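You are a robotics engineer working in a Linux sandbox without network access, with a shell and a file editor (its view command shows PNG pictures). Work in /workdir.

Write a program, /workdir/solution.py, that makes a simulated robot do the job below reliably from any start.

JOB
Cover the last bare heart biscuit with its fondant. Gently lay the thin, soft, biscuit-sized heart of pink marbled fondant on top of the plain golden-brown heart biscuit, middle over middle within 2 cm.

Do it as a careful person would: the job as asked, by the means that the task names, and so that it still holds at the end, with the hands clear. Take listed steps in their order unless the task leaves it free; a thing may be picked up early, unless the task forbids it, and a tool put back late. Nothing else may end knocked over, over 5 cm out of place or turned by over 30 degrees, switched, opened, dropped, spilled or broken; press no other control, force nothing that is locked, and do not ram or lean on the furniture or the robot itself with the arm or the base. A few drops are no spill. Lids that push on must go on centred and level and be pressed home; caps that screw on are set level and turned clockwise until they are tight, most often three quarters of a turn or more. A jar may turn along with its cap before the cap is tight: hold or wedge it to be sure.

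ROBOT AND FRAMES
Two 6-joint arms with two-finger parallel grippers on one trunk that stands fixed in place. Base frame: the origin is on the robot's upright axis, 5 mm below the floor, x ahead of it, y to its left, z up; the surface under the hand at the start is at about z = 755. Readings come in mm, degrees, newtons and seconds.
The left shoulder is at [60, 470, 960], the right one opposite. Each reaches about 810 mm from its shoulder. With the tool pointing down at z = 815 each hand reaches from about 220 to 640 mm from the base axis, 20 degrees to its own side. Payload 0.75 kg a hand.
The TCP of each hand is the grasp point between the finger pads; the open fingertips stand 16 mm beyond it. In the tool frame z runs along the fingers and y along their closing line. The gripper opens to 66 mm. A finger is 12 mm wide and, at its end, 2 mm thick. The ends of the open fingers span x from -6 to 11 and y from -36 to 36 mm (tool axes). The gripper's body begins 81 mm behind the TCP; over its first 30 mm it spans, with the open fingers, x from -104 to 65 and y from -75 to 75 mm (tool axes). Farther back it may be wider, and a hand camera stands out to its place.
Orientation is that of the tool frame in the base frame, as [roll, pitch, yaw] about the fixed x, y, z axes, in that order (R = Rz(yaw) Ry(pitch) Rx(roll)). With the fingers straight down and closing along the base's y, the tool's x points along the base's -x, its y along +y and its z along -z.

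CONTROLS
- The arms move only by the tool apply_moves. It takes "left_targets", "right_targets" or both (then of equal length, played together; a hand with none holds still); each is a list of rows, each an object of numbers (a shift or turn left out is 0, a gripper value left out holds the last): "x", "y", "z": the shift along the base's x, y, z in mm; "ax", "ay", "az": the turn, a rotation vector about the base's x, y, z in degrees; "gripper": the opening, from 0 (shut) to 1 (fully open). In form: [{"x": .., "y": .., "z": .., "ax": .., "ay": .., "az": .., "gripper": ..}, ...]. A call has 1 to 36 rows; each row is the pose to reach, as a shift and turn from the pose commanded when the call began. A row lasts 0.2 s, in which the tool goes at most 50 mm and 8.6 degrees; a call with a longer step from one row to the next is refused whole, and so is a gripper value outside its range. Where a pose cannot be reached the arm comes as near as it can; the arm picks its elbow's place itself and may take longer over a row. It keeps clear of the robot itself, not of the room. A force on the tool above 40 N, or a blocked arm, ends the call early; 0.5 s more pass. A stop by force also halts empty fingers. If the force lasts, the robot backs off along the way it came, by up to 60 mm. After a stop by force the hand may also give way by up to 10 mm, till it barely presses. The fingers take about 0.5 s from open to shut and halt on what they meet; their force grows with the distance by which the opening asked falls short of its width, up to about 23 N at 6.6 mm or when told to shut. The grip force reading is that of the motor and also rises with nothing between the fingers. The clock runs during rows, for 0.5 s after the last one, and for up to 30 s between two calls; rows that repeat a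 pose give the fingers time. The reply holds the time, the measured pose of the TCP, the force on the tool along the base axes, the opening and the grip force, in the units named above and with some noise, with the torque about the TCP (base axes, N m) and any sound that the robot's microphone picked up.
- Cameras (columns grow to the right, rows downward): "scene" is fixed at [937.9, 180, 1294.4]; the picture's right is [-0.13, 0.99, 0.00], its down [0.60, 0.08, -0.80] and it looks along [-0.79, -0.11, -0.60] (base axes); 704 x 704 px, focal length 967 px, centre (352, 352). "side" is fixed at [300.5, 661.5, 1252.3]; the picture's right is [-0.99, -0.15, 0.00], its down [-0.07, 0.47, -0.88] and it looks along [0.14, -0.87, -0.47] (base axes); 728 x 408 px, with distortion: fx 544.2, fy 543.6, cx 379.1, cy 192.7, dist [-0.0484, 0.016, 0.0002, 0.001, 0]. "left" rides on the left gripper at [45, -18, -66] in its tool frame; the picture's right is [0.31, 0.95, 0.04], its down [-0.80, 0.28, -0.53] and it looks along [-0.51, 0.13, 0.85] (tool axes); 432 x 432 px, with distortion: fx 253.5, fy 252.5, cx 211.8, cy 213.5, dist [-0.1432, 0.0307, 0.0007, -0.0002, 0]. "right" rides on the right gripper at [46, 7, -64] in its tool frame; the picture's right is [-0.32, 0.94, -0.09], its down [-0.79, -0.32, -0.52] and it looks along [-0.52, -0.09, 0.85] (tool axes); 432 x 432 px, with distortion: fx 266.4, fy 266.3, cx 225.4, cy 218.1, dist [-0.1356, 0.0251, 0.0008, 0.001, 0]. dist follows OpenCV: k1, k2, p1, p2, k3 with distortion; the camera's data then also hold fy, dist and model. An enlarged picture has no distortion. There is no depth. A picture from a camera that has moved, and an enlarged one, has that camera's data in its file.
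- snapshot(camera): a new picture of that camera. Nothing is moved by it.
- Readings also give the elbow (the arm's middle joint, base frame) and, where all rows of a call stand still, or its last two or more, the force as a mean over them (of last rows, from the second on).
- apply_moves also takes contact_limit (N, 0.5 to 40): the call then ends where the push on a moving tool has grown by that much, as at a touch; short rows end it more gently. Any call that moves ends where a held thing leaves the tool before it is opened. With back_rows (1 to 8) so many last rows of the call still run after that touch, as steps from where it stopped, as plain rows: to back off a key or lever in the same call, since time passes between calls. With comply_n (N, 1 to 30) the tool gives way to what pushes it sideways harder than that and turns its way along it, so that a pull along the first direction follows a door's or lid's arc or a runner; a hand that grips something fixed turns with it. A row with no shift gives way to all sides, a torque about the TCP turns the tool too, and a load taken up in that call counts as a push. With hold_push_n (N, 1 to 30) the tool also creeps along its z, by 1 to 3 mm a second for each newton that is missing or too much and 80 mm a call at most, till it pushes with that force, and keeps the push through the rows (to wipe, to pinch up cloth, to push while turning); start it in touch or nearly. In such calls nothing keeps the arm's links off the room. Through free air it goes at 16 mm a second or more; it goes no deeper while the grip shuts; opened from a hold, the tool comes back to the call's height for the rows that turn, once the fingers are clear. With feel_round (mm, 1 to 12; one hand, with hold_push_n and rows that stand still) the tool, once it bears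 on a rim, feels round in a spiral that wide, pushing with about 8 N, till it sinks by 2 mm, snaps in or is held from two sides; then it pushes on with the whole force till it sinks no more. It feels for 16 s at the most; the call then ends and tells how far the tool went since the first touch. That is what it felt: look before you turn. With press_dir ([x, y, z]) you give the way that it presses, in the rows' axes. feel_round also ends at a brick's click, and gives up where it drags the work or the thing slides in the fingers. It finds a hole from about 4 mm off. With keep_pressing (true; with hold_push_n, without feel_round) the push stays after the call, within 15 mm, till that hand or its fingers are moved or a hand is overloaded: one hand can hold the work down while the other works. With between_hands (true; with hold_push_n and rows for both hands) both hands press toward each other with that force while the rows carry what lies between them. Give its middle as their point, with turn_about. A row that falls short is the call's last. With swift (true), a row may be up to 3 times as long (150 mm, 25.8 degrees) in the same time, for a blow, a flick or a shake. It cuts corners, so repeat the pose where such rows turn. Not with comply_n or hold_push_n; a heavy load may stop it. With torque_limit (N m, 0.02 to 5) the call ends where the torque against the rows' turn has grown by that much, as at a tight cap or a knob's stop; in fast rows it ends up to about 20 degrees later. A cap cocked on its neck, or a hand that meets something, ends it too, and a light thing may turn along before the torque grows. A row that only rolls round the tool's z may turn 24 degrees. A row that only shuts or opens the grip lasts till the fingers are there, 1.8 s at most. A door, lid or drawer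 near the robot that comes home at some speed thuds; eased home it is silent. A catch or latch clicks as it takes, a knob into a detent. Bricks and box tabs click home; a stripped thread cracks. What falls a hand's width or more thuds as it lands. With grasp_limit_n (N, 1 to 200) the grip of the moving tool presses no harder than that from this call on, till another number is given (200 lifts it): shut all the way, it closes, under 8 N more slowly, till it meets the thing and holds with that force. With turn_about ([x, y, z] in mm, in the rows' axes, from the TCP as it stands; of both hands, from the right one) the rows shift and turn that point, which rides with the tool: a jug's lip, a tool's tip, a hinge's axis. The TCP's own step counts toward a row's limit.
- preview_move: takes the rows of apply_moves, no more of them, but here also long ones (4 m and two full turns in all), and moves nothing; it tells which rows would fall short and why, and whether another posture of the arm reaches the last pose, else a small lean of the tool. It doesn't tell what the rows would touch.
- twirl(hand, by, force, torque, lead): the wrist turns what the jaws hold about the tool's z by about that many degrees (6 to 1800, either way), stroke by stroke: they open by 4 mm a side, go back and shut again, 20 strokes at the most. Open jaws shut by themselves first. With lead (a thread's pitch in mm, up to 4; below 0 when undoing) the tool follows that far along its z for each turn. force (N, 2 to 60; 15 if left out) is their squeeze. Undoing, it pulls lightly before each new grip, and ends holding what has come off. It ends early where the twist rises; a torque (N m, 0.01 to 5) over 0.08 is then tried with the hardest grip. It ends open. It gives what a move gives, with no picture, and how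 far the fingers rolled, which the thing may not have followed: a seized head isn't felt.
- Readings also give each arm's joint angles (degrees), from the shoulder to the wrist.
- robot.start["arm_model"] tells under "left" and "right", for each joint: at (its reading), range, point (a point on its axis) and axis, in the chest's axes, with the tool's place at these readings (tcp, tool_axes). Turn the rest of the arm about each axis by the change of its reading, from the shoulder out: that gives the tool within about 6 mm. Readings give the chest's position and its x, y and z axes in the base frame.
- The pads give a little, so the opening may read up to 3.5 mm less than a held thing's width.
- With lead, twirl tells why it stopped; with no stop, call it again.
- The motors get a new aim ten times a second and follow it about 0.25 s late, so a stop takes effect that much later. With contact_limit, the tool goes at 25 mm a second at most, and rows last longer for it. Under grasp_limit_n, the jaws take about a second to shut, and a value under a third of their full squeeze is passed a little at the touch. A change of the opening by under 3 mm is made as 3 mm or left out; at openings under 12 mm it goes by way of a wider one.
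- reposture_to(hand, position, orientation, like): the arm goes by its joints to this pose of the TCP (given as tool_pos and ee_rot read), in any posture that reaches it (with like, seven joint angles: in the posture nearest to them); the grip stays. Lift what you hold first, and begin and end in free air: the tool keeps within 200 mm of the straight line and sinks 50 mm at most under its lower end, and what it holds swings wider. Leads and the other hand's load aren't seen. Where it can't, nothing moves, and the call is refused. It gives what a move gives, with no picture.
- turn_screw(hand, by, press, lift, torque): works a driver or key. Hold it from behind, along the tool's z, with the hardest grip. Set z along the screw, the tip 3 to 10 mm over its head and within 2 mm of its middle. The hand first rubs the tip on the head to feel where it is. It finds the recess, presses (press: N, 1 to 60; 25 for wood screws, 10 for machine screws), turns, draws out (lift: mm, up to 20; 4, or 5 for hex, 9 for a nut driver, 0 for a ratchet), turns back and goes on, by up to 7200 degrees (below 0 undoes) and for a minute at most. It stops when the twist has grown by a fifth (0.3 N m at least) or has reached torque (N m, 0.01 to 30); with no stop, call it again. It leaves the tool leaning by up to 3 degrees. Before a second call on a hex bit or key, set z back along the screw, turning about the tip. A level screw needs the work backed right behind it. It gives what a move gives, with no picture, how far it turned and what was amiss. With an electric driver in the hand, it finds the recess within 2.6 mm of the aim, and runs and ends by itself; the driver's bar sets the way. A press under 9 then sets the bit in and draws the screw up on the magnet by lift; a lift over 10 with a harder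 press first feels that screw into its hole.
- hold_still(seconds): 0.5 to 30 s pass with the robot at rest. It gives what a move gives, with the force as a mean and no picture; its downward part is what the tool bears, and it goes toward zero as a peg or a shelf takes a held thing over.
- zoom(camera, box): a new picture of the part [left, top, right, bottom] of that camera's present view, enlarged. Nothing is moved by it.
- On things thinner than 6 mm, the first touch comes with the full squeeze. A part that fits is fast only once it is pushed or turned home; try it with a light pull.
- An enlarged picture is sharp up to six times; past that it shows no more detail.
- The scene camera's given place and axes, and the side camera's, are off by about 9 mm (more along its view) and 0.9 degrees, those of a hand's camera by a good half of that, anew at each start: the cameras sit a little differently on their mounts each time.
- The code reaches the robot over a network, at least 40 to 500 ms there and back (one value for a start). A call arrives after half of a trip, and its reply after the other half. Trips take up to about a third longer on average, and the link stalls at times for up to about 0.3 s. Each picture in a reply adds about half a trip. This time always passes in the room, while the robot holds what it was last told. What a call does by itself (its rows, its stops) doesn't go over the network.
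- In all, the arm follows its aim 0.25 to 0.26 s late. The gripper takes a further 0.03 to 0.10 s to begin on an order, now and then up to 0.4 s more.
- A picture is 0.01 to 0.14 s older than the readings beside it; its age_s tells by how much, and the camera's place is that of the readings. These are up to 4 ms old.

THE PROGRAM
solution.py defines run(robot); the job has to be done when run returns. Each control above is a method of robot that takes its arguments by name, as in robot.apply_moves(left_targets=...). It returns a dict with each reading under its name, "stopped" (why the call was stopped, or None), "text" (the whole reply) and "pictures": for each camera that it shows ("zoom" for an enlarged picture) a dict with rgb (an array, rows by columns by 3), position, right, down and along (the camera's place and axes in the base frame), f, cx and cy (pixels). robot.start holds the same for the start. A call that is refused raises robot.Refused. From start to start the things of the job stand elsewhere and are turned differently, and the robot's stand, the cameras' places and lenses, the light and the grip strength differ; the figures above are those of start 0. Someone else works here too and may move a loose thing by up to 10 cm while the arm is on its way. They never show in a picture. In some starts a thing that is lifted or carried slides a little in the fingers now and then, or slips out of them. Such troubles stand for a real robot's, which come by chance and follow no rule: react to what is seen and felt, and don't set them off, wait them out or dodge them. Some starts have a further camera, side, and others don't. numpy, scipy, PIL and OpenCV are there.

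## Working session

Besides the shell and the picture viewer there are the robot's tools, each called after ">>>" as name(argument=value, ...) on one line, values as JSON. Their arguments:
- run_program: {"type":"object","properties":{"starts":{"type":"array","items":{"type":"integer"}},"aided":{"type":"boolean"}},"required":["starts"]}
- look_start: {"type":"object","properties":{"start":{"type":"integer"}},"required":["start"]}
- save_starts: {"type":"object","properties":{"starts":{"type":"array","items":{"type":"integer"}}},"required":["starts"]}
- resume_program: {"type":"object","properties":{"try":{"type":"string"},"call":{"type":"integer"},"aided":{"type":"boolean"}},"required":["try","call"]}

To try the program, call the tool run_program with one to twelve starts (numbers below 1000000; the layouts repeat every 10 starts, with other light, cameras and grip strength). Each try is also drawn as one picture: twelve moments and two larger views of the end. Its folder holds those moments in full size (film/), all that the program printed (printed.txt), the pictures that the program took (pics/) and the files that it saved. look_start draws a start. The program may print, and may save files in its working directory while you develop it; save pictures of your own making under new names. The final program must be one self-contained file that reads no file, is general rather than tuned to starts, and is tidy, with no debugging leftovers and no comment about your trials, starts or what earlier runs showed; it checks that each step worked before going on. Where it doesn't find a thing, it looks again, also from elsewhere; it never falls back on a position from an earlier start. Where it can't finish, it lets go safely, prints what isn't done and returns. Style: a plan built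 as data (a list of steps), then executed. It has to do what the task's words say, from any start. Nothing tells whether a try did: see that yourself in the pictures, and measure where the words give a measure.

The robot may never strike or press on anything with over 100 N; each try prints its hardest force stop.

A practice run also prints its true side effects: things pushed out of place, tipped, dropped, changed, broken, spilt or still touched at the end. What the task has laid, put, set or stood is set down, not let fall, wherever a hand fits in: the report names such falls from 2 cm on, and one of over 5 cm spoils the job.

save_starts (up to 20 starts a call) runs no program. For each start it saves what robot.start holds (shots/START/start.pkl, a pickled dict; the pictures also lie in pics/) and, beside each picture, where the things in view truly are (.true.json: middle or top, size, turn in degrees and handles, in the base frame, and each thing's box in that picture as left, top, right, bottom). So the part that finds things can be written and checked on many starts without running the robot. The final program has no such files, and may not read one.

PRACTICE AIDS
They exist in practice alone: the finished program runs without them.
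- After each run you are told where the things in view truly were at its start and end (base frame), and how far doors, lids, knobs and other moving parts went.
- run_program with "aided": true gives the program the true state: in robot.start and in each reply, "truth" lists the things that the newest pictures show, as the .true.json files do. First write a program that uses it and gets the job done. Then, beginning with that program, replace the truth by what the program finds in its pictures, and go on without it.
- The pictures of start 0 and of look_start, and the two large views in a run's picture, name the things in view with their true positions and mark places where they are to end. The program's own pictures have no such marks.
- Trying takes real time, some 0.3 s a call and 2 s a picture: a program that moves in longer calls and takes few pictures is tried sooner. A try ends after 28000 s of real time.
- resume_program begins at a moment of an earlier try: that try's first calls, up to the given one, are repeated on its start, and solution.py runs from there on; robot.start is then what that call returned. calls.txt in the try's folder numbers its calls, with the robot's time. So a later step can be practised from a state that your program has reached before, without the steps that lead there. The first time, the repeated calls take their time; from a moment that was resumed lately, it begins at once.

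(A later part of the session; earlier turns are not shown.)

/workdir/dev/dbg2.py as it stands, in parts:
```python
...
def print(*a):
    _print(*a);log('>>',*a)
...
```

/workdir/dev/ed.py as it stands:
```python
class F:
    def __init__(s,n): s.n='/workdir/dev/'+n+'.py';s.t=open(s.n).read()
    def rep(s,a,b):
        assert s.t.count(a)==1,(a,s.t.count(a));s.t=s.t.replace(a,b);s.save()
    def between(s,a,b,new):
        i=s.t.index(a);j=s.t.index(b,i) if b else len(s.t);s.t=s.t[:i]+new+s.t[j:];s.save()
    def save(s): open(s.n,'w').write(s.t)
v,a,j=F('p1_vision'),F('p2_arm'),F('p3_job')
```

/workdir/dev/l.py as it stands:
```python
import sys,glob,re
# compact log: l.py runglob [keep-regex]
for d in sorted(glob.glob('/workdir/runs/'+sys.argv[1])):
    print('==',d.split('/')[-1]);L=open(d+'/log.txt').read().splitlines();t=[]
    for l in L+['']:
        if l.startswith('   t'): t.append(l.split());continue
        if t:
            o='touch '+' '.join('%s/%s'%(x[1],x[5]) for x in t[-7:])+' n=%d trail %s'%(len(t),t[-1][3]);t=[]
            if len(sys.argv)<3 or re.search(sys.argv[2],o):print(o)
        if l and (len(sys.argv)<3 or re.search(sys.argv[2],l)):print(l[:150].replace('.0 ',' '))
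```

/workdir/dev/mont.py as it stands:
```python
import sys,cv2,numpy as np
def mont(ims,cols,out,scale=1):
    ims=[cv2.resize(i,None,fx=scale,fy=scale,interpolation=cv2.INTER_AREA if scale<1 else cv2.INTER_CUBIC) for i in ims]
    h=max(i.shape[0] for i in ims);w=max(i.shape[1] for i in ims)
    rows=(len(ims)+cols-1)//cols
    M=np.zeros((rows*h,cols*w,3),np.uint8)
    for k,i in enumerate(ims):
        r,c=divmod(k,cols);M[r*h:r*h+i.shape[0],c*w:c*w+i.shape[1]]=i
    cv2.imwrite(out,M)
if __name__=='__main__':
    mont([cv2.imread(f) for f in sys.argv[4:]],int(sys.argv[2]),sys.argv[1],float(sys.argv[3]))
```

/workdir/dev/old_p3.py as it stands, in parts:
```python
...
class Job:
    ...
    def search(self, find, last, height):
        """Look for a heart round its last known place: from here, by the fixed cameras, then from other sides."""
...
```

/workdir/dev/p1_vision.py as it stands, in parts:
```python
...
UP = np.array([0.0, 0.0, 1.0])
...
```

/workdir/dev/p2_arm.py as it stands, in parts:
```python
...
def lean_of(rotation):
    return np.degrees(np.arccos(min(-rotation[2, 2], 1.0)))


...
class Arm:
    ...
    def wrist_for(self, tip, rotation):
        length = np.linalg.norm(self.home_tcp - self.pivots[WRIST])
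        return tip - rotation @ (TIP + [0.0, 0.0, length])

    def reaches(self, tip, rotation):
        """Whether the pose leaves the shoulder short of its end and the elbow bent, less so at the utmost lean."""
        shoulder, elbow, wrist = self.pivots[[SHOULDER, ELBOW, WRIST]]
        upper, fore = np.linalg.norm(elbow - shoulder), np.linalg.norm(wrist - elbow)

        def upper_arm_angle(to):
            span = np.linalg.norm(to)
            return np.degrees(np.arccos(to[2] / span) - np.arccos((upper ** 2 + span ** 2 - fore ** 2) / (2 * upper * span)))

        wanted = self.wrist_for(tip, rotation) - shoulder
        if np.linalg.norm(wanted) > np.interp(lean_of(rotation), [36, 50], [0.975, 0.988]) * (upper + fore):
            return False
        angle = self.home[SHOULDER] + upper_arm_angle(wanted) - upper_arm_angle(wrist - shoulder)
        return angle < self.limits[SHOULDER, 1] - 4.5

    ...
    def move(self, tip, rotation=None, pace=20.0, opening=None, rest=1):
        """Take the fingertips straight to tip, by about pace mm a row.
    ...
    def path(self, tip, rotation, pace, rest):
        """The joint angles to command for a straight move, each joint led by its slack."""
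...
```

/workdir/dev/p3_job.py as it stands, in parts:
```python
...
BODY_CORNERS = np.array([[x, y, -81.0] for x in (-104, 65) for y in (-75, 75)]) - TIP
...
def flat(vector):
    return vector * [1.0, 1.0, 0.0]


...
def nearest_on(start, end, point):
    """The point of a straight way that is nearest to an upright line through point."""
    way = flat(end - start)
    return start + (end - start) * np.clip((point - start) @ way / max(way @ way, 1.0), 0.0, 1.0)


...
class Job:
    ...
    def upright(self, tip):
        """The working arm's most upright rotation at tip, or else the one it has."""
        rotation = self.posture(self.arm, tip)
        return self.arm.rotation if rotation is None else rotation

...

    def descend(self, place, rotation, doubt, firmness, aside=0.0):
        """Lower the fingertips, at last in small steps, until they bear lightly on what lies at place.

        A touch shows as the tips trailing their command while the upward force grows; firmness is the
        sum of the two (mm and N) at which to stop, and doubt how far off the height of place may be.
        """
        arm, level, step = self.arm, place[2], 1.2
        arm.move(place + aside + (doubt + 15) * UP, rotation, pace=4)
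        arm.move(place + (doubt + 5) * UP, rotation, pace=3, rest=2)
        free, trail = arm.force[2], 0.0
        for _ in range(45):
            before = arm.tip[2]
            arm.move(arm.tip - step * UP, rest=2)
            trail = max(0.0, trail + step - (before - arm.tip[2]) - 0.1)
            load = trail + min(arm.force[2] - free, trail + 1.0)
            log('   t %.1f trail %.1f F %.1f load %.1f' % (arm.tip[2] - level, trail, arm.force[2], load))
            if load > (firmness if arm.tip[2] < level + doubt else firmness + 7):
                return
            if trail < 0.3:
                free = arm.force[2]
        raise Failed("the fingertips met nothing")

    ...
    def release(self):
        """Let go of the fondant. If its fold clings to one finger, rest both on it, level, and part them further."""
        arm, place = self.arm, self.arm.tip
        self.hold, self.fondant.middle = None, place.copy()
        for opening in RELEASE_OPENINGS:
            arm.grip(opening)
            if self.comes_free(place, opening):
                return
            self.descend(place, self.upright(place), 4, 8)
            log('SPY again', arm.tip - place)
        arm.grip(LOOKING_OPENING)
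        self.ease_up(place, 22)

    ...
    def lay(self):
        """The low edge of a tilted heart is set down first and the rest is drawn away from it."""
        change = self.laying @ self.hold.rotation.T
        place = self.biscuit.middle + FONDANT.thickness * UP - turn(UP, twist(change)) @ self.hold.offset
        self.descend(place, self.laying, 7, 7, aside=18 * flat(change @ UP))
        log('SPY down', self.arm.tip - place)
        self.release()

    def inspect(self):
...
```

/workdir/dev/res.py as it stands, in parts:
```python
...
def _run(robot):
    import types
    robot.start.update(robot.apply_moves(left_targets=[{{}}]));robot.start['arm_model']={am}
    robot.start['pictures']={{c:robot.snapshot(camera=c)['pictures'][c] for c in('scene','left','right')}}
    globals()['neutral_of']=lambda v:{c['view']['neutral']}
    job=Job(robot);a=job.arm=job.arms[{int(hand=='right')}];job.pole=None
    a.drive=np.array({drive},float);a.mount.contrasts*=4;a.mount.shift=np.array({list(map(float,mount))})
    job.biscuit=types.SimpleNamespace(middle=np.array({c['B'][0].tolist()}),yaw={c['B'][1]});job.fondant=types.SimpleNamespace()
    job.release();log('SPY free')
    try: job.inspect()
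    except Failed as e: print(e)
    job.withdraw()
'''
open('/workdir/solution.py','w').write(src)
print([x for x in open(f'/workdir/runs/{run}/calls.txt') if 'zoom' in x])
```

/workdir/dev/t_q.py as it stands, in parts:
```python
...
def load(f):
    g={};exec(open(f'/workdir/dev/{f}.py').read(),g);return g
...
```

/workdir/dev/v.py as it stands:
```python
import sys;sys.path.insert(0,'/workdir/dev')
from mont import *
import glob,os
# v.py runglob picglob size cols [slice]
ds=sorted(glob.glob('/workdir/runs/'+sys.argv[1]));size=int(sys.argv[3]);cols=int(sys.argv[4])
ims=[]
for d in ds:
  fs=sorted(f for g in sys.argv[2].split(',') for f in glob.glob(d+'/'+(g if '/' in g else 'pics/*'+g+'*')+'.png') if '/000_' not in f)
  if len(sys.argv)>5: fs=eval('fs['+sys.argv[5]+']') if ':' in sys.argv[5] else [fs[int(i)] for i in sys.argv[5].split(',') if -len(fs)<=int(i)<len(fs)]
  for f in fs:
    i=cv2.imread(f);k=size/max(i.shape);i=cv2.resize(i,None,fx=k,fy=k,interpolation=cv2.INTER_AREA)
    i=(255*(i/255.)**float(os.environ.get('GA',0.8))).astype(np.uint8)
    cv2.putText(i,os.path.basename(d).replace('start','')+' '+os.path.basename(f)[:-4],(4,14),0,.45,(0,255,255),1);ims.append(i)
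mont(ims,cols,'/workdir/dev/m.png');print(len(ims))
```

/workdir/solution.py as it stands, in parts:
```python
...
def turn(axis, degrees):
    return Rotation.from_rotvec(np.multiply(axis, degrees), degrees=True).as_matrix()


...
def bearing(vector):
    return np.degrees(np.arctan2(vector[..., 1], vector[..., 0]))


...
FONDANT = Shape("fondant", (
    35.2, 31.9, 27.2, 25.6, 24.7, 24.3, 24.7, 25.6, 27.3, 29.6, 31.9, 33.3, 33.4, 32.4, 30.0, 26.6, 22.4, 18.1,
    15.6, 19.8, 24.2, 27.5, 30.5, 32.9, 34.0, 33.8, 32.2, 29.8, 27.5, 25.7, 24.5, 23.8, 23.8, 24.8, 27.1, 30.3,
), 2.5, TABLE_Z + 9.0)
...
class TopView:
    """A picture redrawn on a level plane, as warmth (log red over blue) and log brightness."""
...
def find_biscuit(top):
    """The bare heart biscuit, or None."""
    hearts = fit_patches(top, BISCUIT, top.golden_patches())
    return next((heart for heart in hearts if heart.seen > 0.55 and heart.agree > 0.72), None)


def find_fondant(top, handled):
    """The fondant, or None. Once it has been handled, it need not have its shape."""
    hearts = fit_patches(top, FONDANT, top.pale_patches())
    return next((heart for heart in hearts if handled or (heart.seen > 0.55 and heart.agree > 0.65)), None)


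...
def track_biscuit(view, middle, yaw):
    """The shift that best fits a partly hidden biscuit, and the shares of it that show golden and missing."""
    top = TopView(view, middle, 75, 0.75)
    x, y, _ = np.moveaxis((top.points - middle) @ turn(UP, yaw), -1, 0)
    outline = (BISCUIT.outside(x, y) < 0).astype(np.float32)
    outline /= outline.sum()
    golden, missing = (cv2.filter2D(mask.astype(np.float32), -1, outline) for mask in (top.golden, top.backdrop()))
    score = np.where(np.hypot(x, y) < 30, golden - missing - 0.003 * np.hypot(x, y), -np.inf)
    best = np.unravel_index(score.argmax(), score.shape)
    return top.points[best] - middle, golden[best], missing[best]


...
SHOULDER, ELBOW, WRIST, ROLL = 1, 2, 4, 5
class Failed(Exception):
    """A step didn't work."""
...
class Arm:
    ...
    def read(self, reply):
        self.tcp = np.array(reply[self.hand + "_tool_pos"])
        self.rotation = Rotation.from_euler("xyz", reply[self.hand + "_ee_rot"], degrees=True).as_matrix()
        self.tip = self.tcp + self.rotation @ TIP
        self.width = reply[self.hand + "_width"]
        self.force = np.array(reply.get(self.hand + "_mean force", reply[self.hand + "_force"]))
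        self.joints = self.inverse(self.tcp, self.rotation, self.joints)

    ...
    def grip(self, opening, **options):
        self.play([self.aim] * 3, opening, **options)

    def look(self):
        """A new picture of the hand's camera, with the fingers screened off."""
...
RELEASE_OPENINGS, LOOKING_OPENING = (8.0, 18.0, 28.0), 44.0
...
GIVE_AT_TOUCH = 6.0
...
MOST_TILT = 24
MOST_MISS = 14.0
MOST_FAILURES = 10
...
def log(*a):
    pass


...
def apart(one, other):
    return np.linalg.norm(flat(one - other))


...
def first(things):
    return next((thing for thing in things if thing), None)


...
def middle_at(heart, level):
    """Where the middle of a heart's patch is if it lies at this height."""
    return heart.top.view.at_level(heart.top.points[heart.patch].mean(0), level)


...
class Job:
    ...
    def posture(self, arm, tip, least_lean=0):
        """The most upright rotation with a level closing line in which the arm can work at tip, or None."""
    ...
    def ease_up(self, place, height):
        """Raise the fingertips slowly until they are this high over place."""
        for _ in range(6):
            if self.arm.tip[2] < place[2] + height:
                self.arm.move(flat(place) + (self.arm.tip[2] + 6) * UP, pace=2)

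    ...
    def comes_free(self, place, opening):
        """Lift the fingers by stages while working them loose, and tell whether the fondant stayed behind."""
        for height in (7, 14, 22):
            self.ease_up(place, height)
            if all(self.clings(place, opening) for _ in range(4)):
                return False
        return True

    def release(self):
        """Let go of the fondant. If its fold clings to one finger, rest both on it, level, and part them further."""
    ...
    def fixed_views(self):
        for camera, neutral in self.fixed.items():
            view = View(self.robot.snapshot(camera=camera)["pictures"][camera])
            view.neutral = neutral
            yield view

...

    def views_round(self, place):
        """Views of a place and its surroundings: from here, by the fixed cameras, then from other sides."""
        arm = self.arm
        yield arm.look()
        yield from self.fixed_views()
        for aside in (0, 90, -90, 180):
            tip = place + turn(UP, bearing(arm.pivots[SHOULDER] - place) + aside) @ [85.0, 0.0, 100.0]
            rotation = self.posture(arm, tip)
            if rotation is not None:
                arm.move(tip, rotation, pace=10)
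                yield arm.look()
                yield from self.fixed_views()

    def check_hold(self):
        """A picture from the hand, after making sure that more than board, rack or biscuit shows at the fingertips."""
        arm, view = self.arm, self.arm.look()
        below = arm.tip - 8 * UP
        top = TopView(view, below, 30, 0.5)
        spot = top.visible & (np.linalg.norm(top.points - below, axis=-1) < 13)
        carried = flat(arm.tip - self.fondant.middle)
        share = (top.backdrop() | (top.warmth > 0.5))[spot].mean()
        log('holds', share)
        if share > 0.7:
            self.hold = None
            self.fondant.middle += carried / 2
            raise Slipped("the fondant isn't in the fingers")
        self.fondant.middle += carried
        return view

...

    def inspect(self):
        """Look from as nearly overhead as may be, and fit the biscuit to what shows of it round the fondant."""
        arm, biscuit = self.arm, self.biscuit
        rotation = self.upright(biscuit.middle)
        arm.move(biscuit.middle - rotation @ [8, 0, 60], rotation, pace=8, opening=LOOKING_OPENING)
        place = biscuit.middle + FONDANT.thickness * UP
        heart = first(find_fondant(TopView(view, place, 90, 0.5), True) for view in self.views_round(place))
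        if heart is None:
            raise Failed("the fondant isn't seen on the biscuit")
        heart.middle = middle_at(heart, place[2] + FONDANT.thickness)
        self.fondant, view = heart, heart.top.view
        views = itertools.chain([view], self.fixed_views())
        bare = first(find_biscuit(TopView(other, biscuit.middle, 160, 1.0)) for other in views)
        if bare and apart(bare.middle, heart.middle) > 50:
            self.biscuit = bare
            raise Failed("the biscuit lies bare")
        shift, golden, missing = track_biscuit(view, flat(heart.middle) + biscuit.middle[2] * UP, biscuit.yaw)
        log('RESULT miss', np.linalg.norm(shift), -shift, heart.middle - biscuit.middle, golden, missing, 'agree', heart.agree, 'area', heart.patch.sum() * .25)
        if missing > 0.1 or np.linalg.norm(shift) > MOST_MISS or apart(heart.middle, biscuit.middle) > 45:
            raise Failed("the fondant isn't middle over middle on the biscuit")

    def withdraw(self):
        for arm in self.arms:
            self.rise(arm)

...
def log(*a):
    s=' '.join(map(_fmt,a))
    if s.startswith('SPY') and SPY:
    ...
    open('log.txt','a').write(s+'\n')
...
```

```bash
cd /workdir && python3 dev/l.py '033_*41' | grep -v -E '^mount|^holds 0.0|^askew' | sed 's/TRUE NoneNone//;s/(left hand).*//' | cut -c1-110; python3 dev/l.py '033_*48' 'pinched|holds|>>|^F|touch '| cut -c1-100;  python3 dev/l.py '033_*47' 'STOP' | cut -c1-60; python3 dev/v.py '033_*4[18]' zoom 220 7
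```

```text
== 033_start41
survey [456 -188 762.0] [577.6 6.3 761.0] [514.7 37.5 775.0]
left 34 14 0.00
right 40 28 0.00
left 34 14 0.00
F [577.2 10.7 741.5] -175.2 1.00 0.95 1751.8
F [581.2 8.7 742.1] -174.7 0.78 0.99 2408.0
F [581.2 9.2 742.7] -174.9 0.94 0.97 2460.2
touch 4.2/5.7 3.1/7.2 2.6/8.1 2.1/8.5 1.6/8.0 1.6/8.1 1.3/7.4 n=10 trail 7.2
attouch [2.1 -1.2 -1.3] ([0.7 -2.5 0.9] 0.47 0.86)
SPY touch  tip [579.1 10.3 744.0]
pinched [-0.2 -2.7 0.0] 0.00 lean 36.4 twist 136.8
SPY lifted  tip [578.9 12.9 789.4]
B ([513 36.3 747.7] -166.4 0.89 0.89 [-1.6 -3.9 -10.7]) [4 -6 10.1]
SPY rolled [1.5 3.4 -2.2]  tip [514.8 39.3 783.9]
track [4.5 5.2 0.0] 0.86 0.00
touch 9.9/5.2 7.7/5.5 7.3/6.1 6.6/7.3 6.3/8.2 6.2/8.5 6.1/10.2 n=8 trail 3.9
SPY down [-0.2 1 6.1]  tip [517.1 45.2 761.7]
cling 693 [0.9 -0.7 7.3]
cling 520.5 [0.9 -0.7 7.3]
cling 524.5 [0.9 -0.7 7.3]
cling 506 [0.9 -0.7 7.3]
touch 6.2/4.3 6.4/4.3 3.8/4.1 3.8/3.5 3.8/4.1 3.8/5.0 3.3/6.1 n=10 trail 5.8
SPY again [3.8 -2.1 3.3]  tip [520.9 43.1 764.9]
cling 0.00 [-3.2 -0.5 8.1]
cling 0.00 [1.7 -0.2 19.0]
cling 0.00 [-0.1 -0.2 24.2]
RESULT miss 29.9 [18.8 23.2 -0.0] [13.5 26.1 5.0] 0.67 0.01 agree 0.70 area 2254.5
>> Couldn't check that it lies middle over middle: the fondant isn't middle over middle on the biscuit
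left 12 14 0.00
right 42 30 0.00
left 12 14 0.00
F [527 68.2 759.4] -177.6 0.69 0.81 2257.8
F [529.2 66.4 759.1] -178.8 0.69 0.72 2219.0
F [530 66.7 758.9] -178.8 0.67 0.68 2187.2
touch 11.6/5.0 11.0/5.0 10.8/5.4 8.7/5.3 6.5/5.6 6.3/5.7 6.4/5.9 n=11 trail 6.4
SPY touch  tip [533.7 65.2 765.3]
pinched [-5.4 2.9 0.0] 0.00 lean 12.8 twist 132.1
SPY lifted  tip [531.1 67.1 790.5]
holds 0.44
holds 0.47
holds 0.32
B ([498.5 32.3 753.2] -160.3 0.72 0.90 [-19 -9.2 -5.3]) [2.5 -3.8 2.3]
SPY rolled [-0 4.1 -3.2]  tip [510.6 31.6 785.6]
holds 0.87
>> Couldn't line the fondant up with the biscuit: the fondant isn't in the fingers
>> Couldn't check that it lies middle over middle: the biscuit lies bare
left 10 14 0.00
right 48 20 0.00
left 10 14 0.00
F [521.8 98.9 757.1] 171.3 0.64 0.70 2427.0
F [523.6 97.6 756.7] 170.6 0.64 0.73 2539.0
F [524.8 96.5 756.4] 172.4 0.67 0.76 2560.8
touch 4.4/5.1 3.3/6.0 2.9/7.3 2.6/8.2 2.6/7.8 2.4/8.6 2.1/10.2 n=12 trail 6.3
SPY touch  tip [523.8 96 758.4]
pinched [-1.1 1.6 0.0] 0.00 lean 10.5 twist 121.8
SPY lifted  tip [524.7 97.2 790.8]
B ([499.6 31.7 755.8] -156.5 0.69 0.96 [3.3 16.6 -2.7]) [0.1 0.6 0.8]
SPY rolled [-0.4 0.4 -1.2]  tip [513.8 32.3 788.9]
track [3 3.7 0.0] 0.52 0.00
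STOP [5.1 -2.7 1.0] stopped in row 4 
STOP [0.3 0.7 -5.2] stopped in row 4 
touch 7.5/4.8 7.0/5.0 6.0/4.8 5.4/5.8 5.4/6.2 5.2/6.8 5.1/7.8 n=10 trail 5.1
SPY down [0.6 -0.9 5.1]  tip [504.9 33.7 764.7]
cling 6.5 [2.8 0.8 6.9]
STOP [-1.7 -0.2 -0.5] stopped in row 5 
cling 0.00 [0.4 0.1 14.6]
cling 0.00 [-0.8 1.7 23.6]
STOP [5.2 -5.8 -20.5] stopped in row 4 
STOP [2.2 -3.8 -22.5] stopped in row 4 
RESULT miss 5.3 [5.2 -0.8 -0.0] [3.7 -0.3 5.0] 0.19 0.00 agree 0.59 area 2511.0
>> Done: the fondant lies on the biscuit.
== 033_start48
F [555.5 62.1 755.5] -176 0.86 1.00 2327.2
F [556.9 63 755.4] -175.9 0.86 1.00 2519.8
F [557.4 63.1 755.3] -175.8 0.89 1.00 2529.2
touch 2.8/4.1 2.8/4.3 2.9/5.2 2.0/4.9 1.7/5.8 1.4/6.5 n=6 trail 5.5
attouch [2 -2.9 -1.4] ([1.9 -2 -1.0] 0.69 1.00)
SPY touch TRUE NoneNone tip [555.4 66 756.7]
pinched [-1.8 1.1 0.0] 0.00 lean 18.3 twist 133.4
holds 0.00
holds 0.00
holds 1.00
>> Couldn't sight the biscuit: the fondant isn't in the fingers
F [437.6 105.6 767.7] -156.2 0.50 0.72 1822.5
F [430.2 107.9 767.7] -158.9 0.78 0.74 2366.5
F [429.9 108.2 767.7] -157.2 0.75 0.62 2487.2
touch 0.3/5.2 -0.7/6.5 -1.1/7.7 -1.2/7.6 -1.6/8.8 -1.8/9.0 -2.0/10.1 n=18 trail 5.6
SPY touch TRUE NoneNone tip [429.9 107.4 765.7]
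pinched [-0.5 2.3 0.0] 0.00 lean 11.2 twist 157.4
holds 0.00
holds 0.00
holds 0.00
holds 0.00
touch 2.7/4.3 2.7/4.4 2.7/4.9 1.4/5.3 0.9/5.8 0.5/6.3 -0.2/7.1 n=12 trail 4.0
>> Done: the fondant lies on the biscuit.
== 033_start47
STOP [-33.9 -68.6 -1.1] stopped in row 6 (right hand): the f
20
```

View /workdir/dev/m.png

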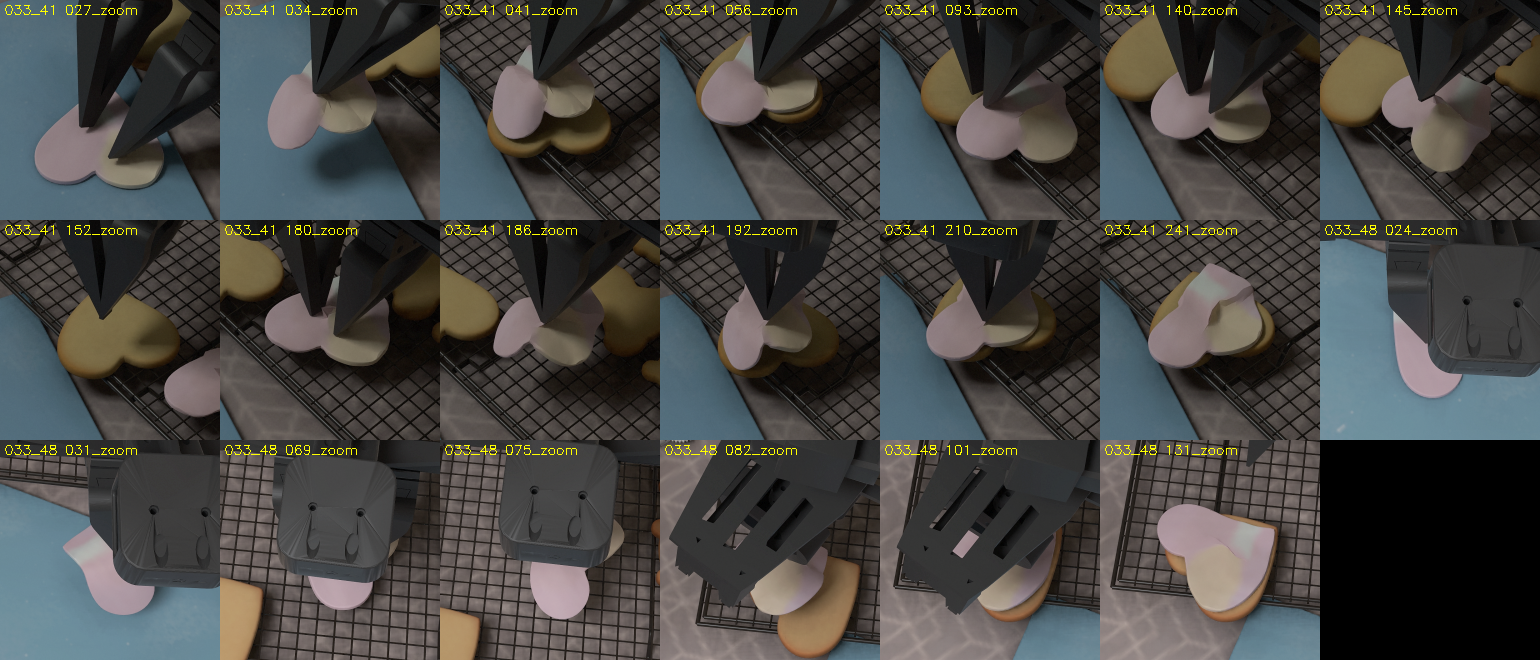

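```bash
cd /workdir && python3 - <<'E'
import sys,pickle;sys.path.insert(0,'dev')
from mont import *
ims=[]
for d,idx in (('033_start41',(0,1,2,4,6,7,8)),('032_start29',(0,1,2,4,6,7,8))):
    c=[r for r in pickle.load(open(f'runs/{d}/data.pkl','rb')) if r['tag']=='clings']
    for i in idx:
        m=cv2.resize(np.ascontiguousarray(c[i]['view']['rgb'][0:300,70:370,::-1]),(215,215));ims.append((255*(m/255.)**.65).astype(np.uint8))
mont(ims,7,'dev/m.png')
E
grep -n -E 'release|ease_up|clings|descend' runs/033_start41/moves.txt | sed -n '22,28p;35,38p' | cut -c1-75; grep zoom runs/033_start41/calls.txt | head -5 | tr '\n' ' '
```

```text
33:l descend 3 [517.1 45.2 761.7] F [-8.7 9.0 10.2] 16.2 q [47.8 78.6 -23.1
34:l release 3 [518.2 45.2 762.1] F [-7.7 7.9 9.6] 14.6 q [47.9 78.6 -24.8 
35:l ease_up 5 [514.9 45.5 762.8] F [10.1 -9.3 -9.4] 16.6 q [47.6 78.7 -23.
36:l ease_up 5 [518.6 44.7 769.0] F [1.1 -0.8 -7.9] 8.0 q [47.3 77.6 -21.5 
37:l clings 3 [518.9 45.4 769.2] F [-2.1 3.5 0.1] 4.1 q [47.3 77.6 -21.6 21
38:l clings 3 [518.0 44.6 768.9] F [-0.5 0.2 0.4] 0.64 q [47.3 77.7 -21.1 2
39:l clings 3 [518.0 44.6 768.9] F [0.1 -0.8 0.7] 1.05 q [47.3 77.7 -21.1 2
46:l descend 6 [517.9 45.1 770.1] F [-24.9 22.3 3.0] 33.5 q [62.6 39.5 0.1 
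47:l descend 3 [518.0 45.1 769.8] F [-19.6 17.7 3.5] 26.7 q [62.6 39.5 0.1 
48:l descend 3 [519.0 44.4 769.8] F [-7.6 6.6 3.9] 10.8 q [62.5 39.7 0.1 65
49:l descend 3 [518.9 44.4 767.8] F [-14.3 13.0 3.8] 19.7 q [62.9 39.2 0.1 
23 28.0 s zoom 28 36.4 s zoom 34 45.4 s zoom 46 58.3 s zoom 78 92.8 s zoom 
```

View /workdir/dev/m.png

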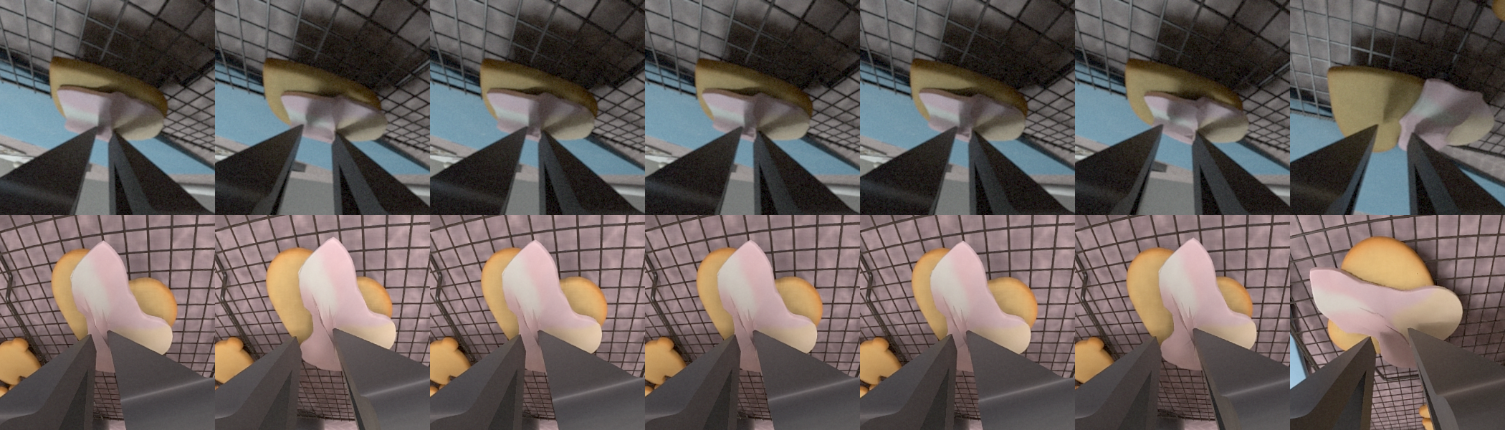

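```bash
cd /workdir/dev && python3 - <<'E'
from ed import *
j.rep("def descend(self, place, rotation, doubt, firmness, aside=0.0):","def descend(self, place, rotation, doubt, firmness, approach=15 * UP):")
j.rep("arm.move(place + aside + (doubt + 15) * UP, rotation, pace=4)","arm.move(place + doubt * UP + approach, rotation, pace=4)")
j.rep("aside=18 * flat(change @ UP))","approach=15 * UP + 18 * flat(change @ UP))")
j.rep("            self.descend(place, self.upright(place), 4, 8)","""            tilted = abs(arm.rotation[2, 1]) > np.sin(np.radians(8))
            self.descend(place, self.upright(place) if tilted else arm.rotation, 3, 8, approach=(5 + 4 * tilted) * UP)""")
E
python3 res.py 033_start41 11 >/dev/null
```

```text
(no output)
```

>>> resume_program(try="033_start41", call=46, aided=true)

```text
start 41: the program ran to its end; ended at 91 s after 33 calls; force stops 0; side effects: none; picture: runs/034_start41/film.png
truly, at the start (base frame, mm): fondant heart middle [574.0, 1.0, 749.0]; plain heart biscuit middle [503.0, 31.0, 761.0], turned -91.0 degrees; teddy bear biscuit middle [435.0, 165.0, 761.0], turned 96.0 degrees; water pot middle [314.0, 172.0, 756.0], turned 141.0 degrees; cooling rack middle [459.0, 106.0, 749.0], turned 50.0 degrees; teddy bear biscuit middle [481.0, 124.0, 761.0], turned 96.0 degrees; teddy bear biscuit middle [473.0, 215.0, 761.0], turned 96.0 degrees; phone stand middle [452.0, -207.0, 971.0], turned 45.0 degrees; teddy bear biscuit middle [523.0, 172.0, 761.0], turned 96.0 degrees; stitching wheel middle [301.0, -122.0, 745.0], turned -98.0 degrees; water brush middle [390.0, 309.0, 745.0], turned 74.0 degrees; toothed wheel middle [310.0, -51.0, 744.0], turned to -0.0 degrees (shut 0.0, open 360.0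); teddy bear biscuit middle [604.0, 177.0, 761.0], turned 96.0 degrees; lustre dust pot middle [582.0, 346.0, 745.0], turned 117.0 degrees; fondant board middle [648.0, -33.0, 743.0], turned 34.0 degrees; dusting brush middle [636.0, 365.0, 745.0], turned 106.0 degrees
truly, at the end (base frame, mm): fondant heart middle [511.0, 31.0, 767.0]; plain heart biscuit middle [504.0, 31.0, 761.0], turned -91.0 degrees; teddy bear biscuit middle [481.0, 124.0, 761.0], turned 96.0 degrees; cooling rack middle [459.0, 106.0, 749.0], turned 50.0 degrees; teddy bear biscuit middle [523.0, 172.0, 761.0], turned 96.0 degrees; teddy bear biscuit middle [435.0, 165.0, 761.0], turned 96.0 degrees; fondant board middle [648.0, -33.0, 743.0], turned 34.0 degrees; teddy bear biscuit middle [604.0, 177.0, 761.0], turned 96.0 degrees; teddy bear biscuit middle [473.0, 215.0, 761.0], turned 96.0 degrees; phone stand middle [452.0, -207.0, 971.0], turned 45.0 degrees; toothed wheel middle [310.0, -51.0, 744.0], turned to -0.0 degrees (shut 0.0, open 360.0); water pot middle [314.0, 172.0, 756.0], turned 141.0 degrees; stitching wheel middle [301.0, -122.0, 745.0], turned -98.0 degrees; water brush middle [390.0, 309.0, 745.0], turned 74.0 degrees; heart cutter middle [784.0, -161.0, 750.0], turned 108.0 degrees; teddy bear cutter middle [769.0, -228.0, 748.0], turned 119.0 degrees
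truly, parts that move: toothed wheel turns from 0 (shut) to 360 (open) degrees: -0 at the start, -0 to -0 on the way, -0 at the end
```

```bash
cd /workdir && python3 dev/l.py "$(ls runs | tail -1)"
```

```text
== 034_start41
cling 881.2 [-1 0.5 12.9]
cling 0.00 [-1 0.5 12.9]
cling 0.00 [-0.3 -0.8 18.4]
cling 0.00 [-0.1 0.6 24.4]
SPY free TRUE ((511 31 767.0) 772 765.0)(504 31 761.0) tip [517.1 45.8 786.2]
RESULT miss 9 [9 -0 -0.0] [-0.6 -3.7 5.0] 0.22 0.01 agree 0.73 area 2624.2
```

```bash
cd /workdir && python3 - <<'E'
s=open('solution.py').read()
s=s.replace("    job.release();log","    a.tip=a.tip-7.3*UP;a.drive=np.array([-1,-1,-1,1,1,1.]);cf=job.comes_free;job.comes_free=lambda p,o:o>9 and cf(p,o)\n    job.release();log")
open('solution.py','w').write(s)
E
sed -n 44p runs/033_start41/moves.txt | rev | cut -c1-14 | rev; sed -n 64,66p runs/033_start41/calls.txt
```

```text
64 74.8 s snapshot
65 76.6 s apply_moves
66 78.6 s apply_movesbash: rev: command not found
bash: rev: command not found
```

>>> resume_program(try="033_start41", call=65, aided=true)

```text
start 41: the program ran to its end; ended at 127 s after 46 calls; force stops 0; side effects: none; picture: runs/035_start41/film.png
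truly, at the start (base frame, mm): fondant heart middle [574.0, 1.0, 749.0]; plain heart biscuit middle [503.0, 31.0, 761.0], turned -91.0 degrees; teddy bear biscuit middle [435.0, 165.0, 761.0], turned 96.0 degrees; water pot middle [314.0, 172.0, 756.0], turned 141.0 degrees; cooling rack middle [459.0, 106.0, 749.0], turned 50.0 degrees; teddy bear biscuit middle [481.0, 124.0, 761.0], turned 96.0 degrees; teddy bear biscuit middle [473.0, 215.0, 761.0], turned 96.0 degrees; phone stand middle [452.0, -207.0, 971.0], turned 45.0 degrees; teddy bear biscuit middle [523.0, 172.0, 761.0], turned 96.0 degrees; stitching wheel middle [301.0, -122.0, 745.0], turned -98.0 degrees; water brush middle [390.0, 309.0, 745.0], turned 74.0 degrees; toothed wheel middle [310.0, -51.0, 744.0], turned to -0.0 degrees (shut 0.0, open 360.0); teddy bear biscuit middle [604.0, 177.0, 761.0], turned 96.0 degrees; lustre dust pot middle [582.0, 346.0, 745.0], turned 117.0 degrees; fondant board middle [648.0, -33.0, 743.0], turned 34.0 degrees; dusting brush middle [636.0, 365.0, 745.0], turned 106.0 degrees
truly, at the end (base frame, mm): fondant heart middle [517.0, 44.0, 765.0]; plain heart biscuit middle [504.0, 31.0, 761.0], turned -91.0 degrees; teddy bear biscuit middle [481.0, 124.0, 761.0], turned 96.0 degrees; cooling rack middle [459.0, 106.0, 749.0], turned 50.0 degrees; teddy bear biscuit middle [523.0, 172.0, 761.0], turned 96.0 degrees; teddy bear biscuit middle [435.0, 165.0, 761.0], turned 96.0 degrees; fondant board middle [648.0, -33.0, 743.0], turned 34.0 degrees; teddy bear biscuit middle [604.0, 177.0, 761.0], turned 96.0 degrees; teddy bear biscuit middle [473.0, 215.0, 761.0], turned 96.0 degrees; phone stand middle [452.0, -207.0, 971.0], turned 45.0 degrees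; toothed wheel middle [310.0, -51.0, 744.0], turned to -0.0 degrees (shut 0.0, open 360.0); water pot middle [314.0, 172.0, 756.0], turned 141.0 degrees; stitching wheel middle [301.0, -122.0, 745.0], turned -98.0 degrees; water brush middle [390.0, 309.0, 745.0], turned 74.0 degrees; heart cutter middle [784.0, -161.0, 750.0], turned 108.0 degrees; teddy bear cutter middle [769.0, -228.0, 748.0], turned 119.0 degrees
truly, parts that move: toothed wheel turns from 0 (shut) to 360 (open) degrees: -0 at the start, -0 to -0 on the way, -0 at the end
the fondant isn't middle over middle on the biscuit
```

```bash
cd /workdir && python3 dev/l.py "$(ls runs | tail -1)"
```

```text
== 035_start41
touch 2.2/5.6 2.0/6.3 1.5/6.7 1.6/6.8 1.0/6.8 0.8/7.8 0.6/8.4 n=12 trail 5.1
SPY again [1.1 -2 0.6] TRUE ((518 36 765.0) 769 759.0)(504 31 761.0) tip [519.1 42.5 762.4]
cling 0.00 [0.7 0.4 9.2]
cling 0.00 [-1 0.6 15.3]
cling 0.00 [0.2 0.1 27.3]
SPY free TRUE ((517 44 765.0) 770 760.0)(504 31 761.0) tip [518.2 44.5 789.1]
RESULT miss 17.6 [11.2 13.5 -0.0] [1.8 8.7 5.0] 0.36 0.00 agree 0.55 area 2743.2
>> the fondant isn't middle over middle on the biscuit
```

```bash
cd /workdir/dev && python3 - <<'E'
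from ed import *
j.rep("for _ in range(4)):\n                return False","for _ in range(7)):\n                return False")
j.rep("MOST_MISS = 14.0","GOOD_MISS, MOST_MISS, MOST_NUDGE = 11.0, 14.0, 30.0")
j.between("    def views_round(self","    def check_hold",'''    def hand_views(self, place):
        """The hand's views of a place and its surroundings: from here, then from other sides."""
        arm = self.arm
        yield arm.look()
        for aside in (0, 90, -90, 180):
            tip = place + turn(UP, bearing(arm.pivots[SHOULDER] - place) + aside) @ [85.0, 0.0, 100.0]
            rotation = self.posture(arm, tip)
            if rotation is not None:
                arm.move(tip, rotation, pace=10)
                yield arm.look()

    def views_round(self, place):
        """The hand's views of a place, each followed by those of the fixed cameras."""
        for view in self.hand_views(place):
            yield view
            yield from self.fixed_views()

''')
j.rep("def hand_views(self, place):","def hand_views(self, place, radius):")
j.rep("@ [85.0, 0.0, 100.0]","@ [radius, 0.0, 100.0]")
j.rep("self.hand_views(place):","self.hand_views(place, 85.0):")
j.between("    def inspect(self):","    def withdraw",'''    def measure_miss(self):
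        """The way from the fondant's middle to the biscuit's, by what shows of the biscuit round it from overhead."""
        arm, biscuit = self.arm, self.biscuit
        place, rotation = biscuit.middle + FONDANT.thickness * UP, self.upright(biscuit.middle)
        arm.move(biscuit.middle - rotation @ [8, 0, 60], rotation, pace=8, opening=LOOKING_OPENING)
        heart = first(find_fondant(TopView(view, place, 90, 0.5), True) for view in self.hand_views(place, 35.0))
        if heart is None:
            raise Failed("the fondant isn't seen on the biscuit")
        heart.middle = middle_at(heart, place[2] + FONDANT.thickness)
        self.fondant, view = heart, heart.top.view
        views = itertools.chain([view], self.fixed_views())
        bare = first(find_biscuit(TopView(other, biscuit.middle, 160, 1.0)) for other in views)
        if bare and apart(bare.middle, heart.middle) > 50:
            self.biscuit = bare
            raise Failed("the biscuit lies bare")
        shift, golden, missing = track_biscuit(view, flat(heart.middle) + biscuit.middle[2] * UP, biscuit.yaw)
        log('RESULT miss', np.linalg.norm(shift), -shift, heart.middle - biscuit.middle, golden, missing, 'agree', heart.agree, 'area', heart.patch.sum() * .25)
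        if missing > 0.1 or apart(heart.middle, biscuit.middle) > 45:
            raise Failed("the fondant lies beside the biscuit")
        return shift

    def nudge(self, shift):
        """Slide the fondant over the biscuit, with the fingertips resting on it between the two middles."""
        arm, rotation = self.arm, self.upright(self.biscuit.middle)
        place = self.fondant.middle + shift / 2 - FONDANT.thickness * UP - GIVE_AT_TOUCH * flat(rotation[:, 2])
        arm.grip(RELEASE_OPENINGS[0])
        self.descend(place, rotation, 7, 7)
        log('SPY nudge')
        place = arm.tip + shift
        arm.move(place - UP, pace=2)
        log('SPY nudged', arm.tip - place, arm.force)
        self.ease_up(place, 15)
        log('SPY up')

    def inspect(self):
        for nudges_left in (3, 2, 1, 0):
            shift = self.measure_miss()
            if np.linalg.norm(shift) < (GOOD_MISS if nudges_left else MOST_MISS):
                return
            if np.linalg.norm(shift) > MOST_NUDGE or not nudges_left:
                raise Failed("the fondant isn't middle over middle on the biscuit")
            self.nudge(shift)

''')
v.rep("np.hypot(x, y) < 30, golden","np.hypot(x, y) < 35, golden")
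E
cd .. && python3 dev/res.py 033_start41 11 >/dev/null && python3 - <<'E'
s=open('solution.py').read()
s=s.replace("    job.release();log","    a.tip=a.tip-7.3*UP;a.drive=np.array([-1,-1,-1,1,1,1.]);cf=job.comes_free;job.comes_free=lambda p,o:o>9 and cf(p,o)\n    job.release();log")
open('solution.py','w').write(s)
E
```

```text
(no output)
```

>>> resume_program(try="033_start41", call=65, aided=true)

```text
start 41: the program ran to its end; ended at 165 s after 76 calls; force stops 0; side effects: none; picture: runs/036_start41/film.png
truly, at the start (base frame, mm): fondant heart middle [574.0, 1.0, 749.0]; plain heart biscuit middle [503.0, 31.0, 761.0], turned -91.0 degrees; teddy bear biscuit middle [435.0, 165.0, 761.0], turned 96.0 degrees; water pot middle [314.0, 172.0, 756.0], turned 141.0 degrees; cooling rack middle [459.0, 106.0, 749.0], turned 50.0 degrees; teddy bear biscuit middle [481.0, 124.0, 761.0], turned 96.0 degrees; teddy bear biscuit middle [473.0, 215.0, 761.0], turned 96.0 degrees; phone stand middle [452.0, -207.0, 971.0], turned 45.0 degrees; teddy bear biscuit middle [523.0, 172.0, 761.0], turned 96.0 degrees; stitching wheel middle [301.0, -122.0, 745.0], turned -98.0 degrees; water brush middle [390.0, 309.0, 745.0], turned 74.0 degrees; toothed wheel middle [310.0, -51.0, 744.0], turned to -0.0 degrees (shut 0.0, open 360.0); teddy bear biscuit middle [604.0, 177.0, 761.0], turned 96.0 degrees; lustre dust pot middle [582.0, 346.0, 745.0], turned 117.0 degrees; fondant board middle [648.0, -33.0, 743.0], turned 34.0 degrees; dusting brush middle [636.0, 365.0, 745.0], turned 106.0 degrees
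truly, at the end (base frame, mm): fondant heart middle [508.0, 30.0, 766.0]; plain heart biscuit middle [503.0, 31.0, 761.0], turned -91.0 degrees; teddy bear biscuit middle [481.0, 124.0, 761.0], turned 96.0 degrees; cooling rack middle [459.0, 106.0, 749.0], turned 50.0 degrees; teddy bear biscuit middle [523.0, 172.0, 761.0], turned 96.0 degrees; teddy bear biscuit middle [435.0, 165.0, 761.0], turned 96.0 degrees; fondant board middle [648.0, -33.0, 743.0], turned 34.0 degrees; teddy bear biscuit middle [604.0, 177.0, 761.0], turned 96.0 degrees; teddy bear biscuit middle [473.0, 215.0, 761.0], turned 96.0 degrees; phone stand middle [452.0, -207.0, 971.0], turned 45.0 degrees; toothed wheel middle [310.0, -51.0, 744.0], turned to -0.0 degrees (shut 0.0, open 360.0); water pot middle [314.0, 172.0, 756.0], turned 141.0 degrees; stitching wheel middle [301.0, -122.0, 745.0], turned -98.0 degrees; water brush middle [390.0, 309.0, 745.0], turned 74.0 degrees; heart cutter middle [784.0, -161.0, 750.0], turned 108.0 degrees; teddy bear cutter middle [769.0, -228.0, 748.0], turned 119.0 degrees
truly, parts that move: toothed wheel turns from 0 (shut) to 360 (open) degrees: -0 at the start, -0 to -0 on the way, -0 at the end
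```

```bash
cd /workdir && python3 dev/l.py "$(ls runs | tail -1)"
```

```text
== 036_start41
touch 2.0/6.1 1.7/6.3 1.2/7.1 1.0/7.3 0.4/8.4 0.2/9.0 -0.2/9.9 n=12 trail 4.7
SPY again [1 -0.8 -0.2] TRUE ((517 34 765.0) 770 759.0)(504 31 761.0) tip [518.9 43.7 761.6]
cling 0.00 [-1 0.4 7.5]
cling 0.00 [-0.6 0.5 20.2]
cling 0.00 [0.3 -1.4 25.5]
SPY free TRUE ((516 39 765.0) 770 759.0)(504 31 761.0) tip [518.3 43.1 787.3]
RESULT miss 14.4 [11.2 9 -0.0] [1.1 4.2 5.0] 0.31 0.00 agree 0.50 area 2598.2
touch 9.0/5.6 8.9/6.5 8.8/6.2 8.4/6.8 8.5/7.6 8.8/7.2 8.5/8.6 n=14 trail 9.1
SPY nudge TRUE ((519 39 765.0) 769 759.0)(504 31 761.0) tip [515.8 36.9 764.1]
SPY nudged [3.1 3.3 -0.2] [23.9 -21.8 -0.8] TRUE ((512 33 766.0) 769 764.0)(503 31 761.0) tip [507.7 31.2 763.9]
SPY up TRUE ((508 30 766.0) 769 765.0)(503 31 761.0) tip [505.2 28.6 784.5]
RESULT miss 3.4 [1.5 -3 -0.0] [-6.3 -4.9 5.0] 0.11 0.00 agree 0.70 area 2924.5
```

```bash
cd /workdir/dev && python3 - <<'E'
from ed import *
j.rep("""        log('SPY down', self.arm.tip - place)
""","""        log('SPY down', self.arm.tip - place)
        self.biscuit.middle[2] = self.arm.tip[2] - FONDANT.thickness
""")
a.rep("np.interp(lean_of(rotation), [36, 50], [0.975, 0.988]) * (upper + fore):","stretch * (upper + fore):")
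a.rep("""        wanted = self.wrist_for(tip, rotation) - shoulder
""","""        wanted = self.wrist_for(tip, rotation) - shoulder
        stretch = np.interp(lean_of(rotation), [16, 28, 36, 50], [0.963, 0.975, 0.975, 0.988])
""")
E
cd ..; grep -B1 -A3 STOP runs/033_start47/log.txt | cut -c1-90; grep -E 'lift|sight_b|line_up' runs/033_start47/moves.txt | cut -c1-105; python3 - <<'E'
import glob,re,numpy as np
R=[]
for f in glob.glob('runs/0[23][34]_*/moves.txt'):
    for l in open(f):
        m=re.search(r'\] ([\d.]+) q \[(\S+) (\S+) ',l);R.append((float(m[3]),float(m[1])))
R=np.array(R)
for a in range(28,64,4):
    k=(R[:,0]>=a)&(R[:,0]<a+4)
    if k.any():print(a,k.sum(),np.percentile(R[k,1],[90,100]).round(),end=' | ')
E
```

```text
askew -160 tilt 0 lean 36.8 roll -0.22
STOP [-33.9 -68.6 -1.1] stopped in row 6 (right hand): the force on the tool passed its li
SPY rolled [-0.1 -3.2 3.3] TRUE NoneNone tip [493.3 -14.0 801.1]
holds 0.00
track [0.0 -3.0 0.0] 0.55 0.00
r lift 8 [585.2 -39.9 756.9] F [19.1 20.7 -10.3] 30.0 q [63.0 47.9 -28.1 41.4] lag [-1.7 -2.0 -0.2 1.8] -
r lift 10 [588.5 -34.6 800.4] F [-1.0 -1.5 -9.5] 9.7 q [59.4 46.8 -25.8 44.3] lag [-1.9 -2.3 -0.8 1.4] --
r sight_biscuit 23 [456.1 -87.8 809.3] F [11.0 14.1 -8.3] 19.7 q [33.6 96.5 -52.6 28.7] lag [-1.3 -0.6 -0
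r line_up 14 [459.4 -79.4 796.7] F [11.5 17.0 -5.9] 21.4 q [36.8 92.9 -50.8 30.3] lag [0.0 0.0 0.0 0.0] 0
r line_up 20 [493.3 -14.0 801.1] F [-12.8 -18.3 3.6] 22.6 q [48.2 69.3 -38.6 39.3] lag [2.3 -2.0 1.1 1.0]
28 11 [36. 38.] | 32 71 [35. 38.] | 36 205 [33. 38.] | 40 254 [32. 38.] | 44 426 [29. 38.] | 48 213 [30. 36.] | 52 105 [27. 33.] | 56 33 [26. 30.] | 60 13 [25. 29.] | 
```

```bash
cd /workdir && grep survey runs/033_start47/log.txt; python3 - <<'E'
import pickle,glob,sys
sys.path.insert(0,'dev')
from mont import *
exec(''.join(open(f'/workdir/dev/{f}.py').read() for f in('p1_vision','p2_arm','p3_job')))
D=pickle.load(open('runs/033_start47/data.pkl','rb'))
pole=np.array([432,-238,0.])
for r in D:
    if r['tag']=='check_hold':
        t,R=r['tip'],r['R'];w=t-R@[7,0,200]
        print(t.round(),'az',bearing(R[:,2]).round(),'wrist',w.round(),'link',apart(nearest_on(np.array([60,-470,960.]),w,pole),pole).round(),'body',apart(t-110*R[:,2],pole).round(),'corners',[(round(apart(t+R@c,pole)),round((t+R@c)[2])) for c in BODY_CORNERS])
fs=sorted(glob.glob('runs/033_start47/film/*'));print([f[-10:] for f in fs[3:8]])
mont([(255*(cv2.resize(cv2.imread(f),None,fx=.5,fy=.5)/255.)**.6).astype(np.uint8) for f in fs[4:7]],3,'dev/m.png')
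E
sed -n 27,38p runs/033_start47/calls.txt | tr '\n' ';'
```

```text
survey [428.0 -236.0 762.0] [569.8 -40.9 761.0] [482.9 -20.2 775.0]
[589. -35. 800.] az 14.0 wrist [478. -61. 965.] link 94.0 body 209.0 corners [(258, 949), (334, 939), (130, 849), (244, 839)]
[589. -35. 800.] az 14.0 wrist [478. -61. 965.] link 94.0 body 209.0 corners [(258, 949), (334, 939), (130, 849), (244, 839)]
[456. -88. 809.] az 14.0 wrist [ 342. -116.  971.] link 147.0 body 140.0 corners [(121, 958), (240, 949), (71, 855), (215, 845)]
[493. -14. 801.] az 13.0 wrist [381. -40. 964.] link 160.0 body 209.0 corners [(204, 950), (320, 940), (124, 849), (272, 838)]
['03_24s.png', '04_36s.png', '05_49s.png', '06_61s.png', '07_72s.png']
27 37.7 s apply_moves;28 40.0 s apply_moves;29 42.7 s apply_moves;30 42.9 s zoom;31 43.1 s snapshot;32 43.4 s snapshot;33 48.9 s apply_moves;34 49.1 s snapshot;35 51.1 s apply_moves;36 55.8 s apply_moves;37 56.0 s zoom;38 56.4 s snapshot;
```

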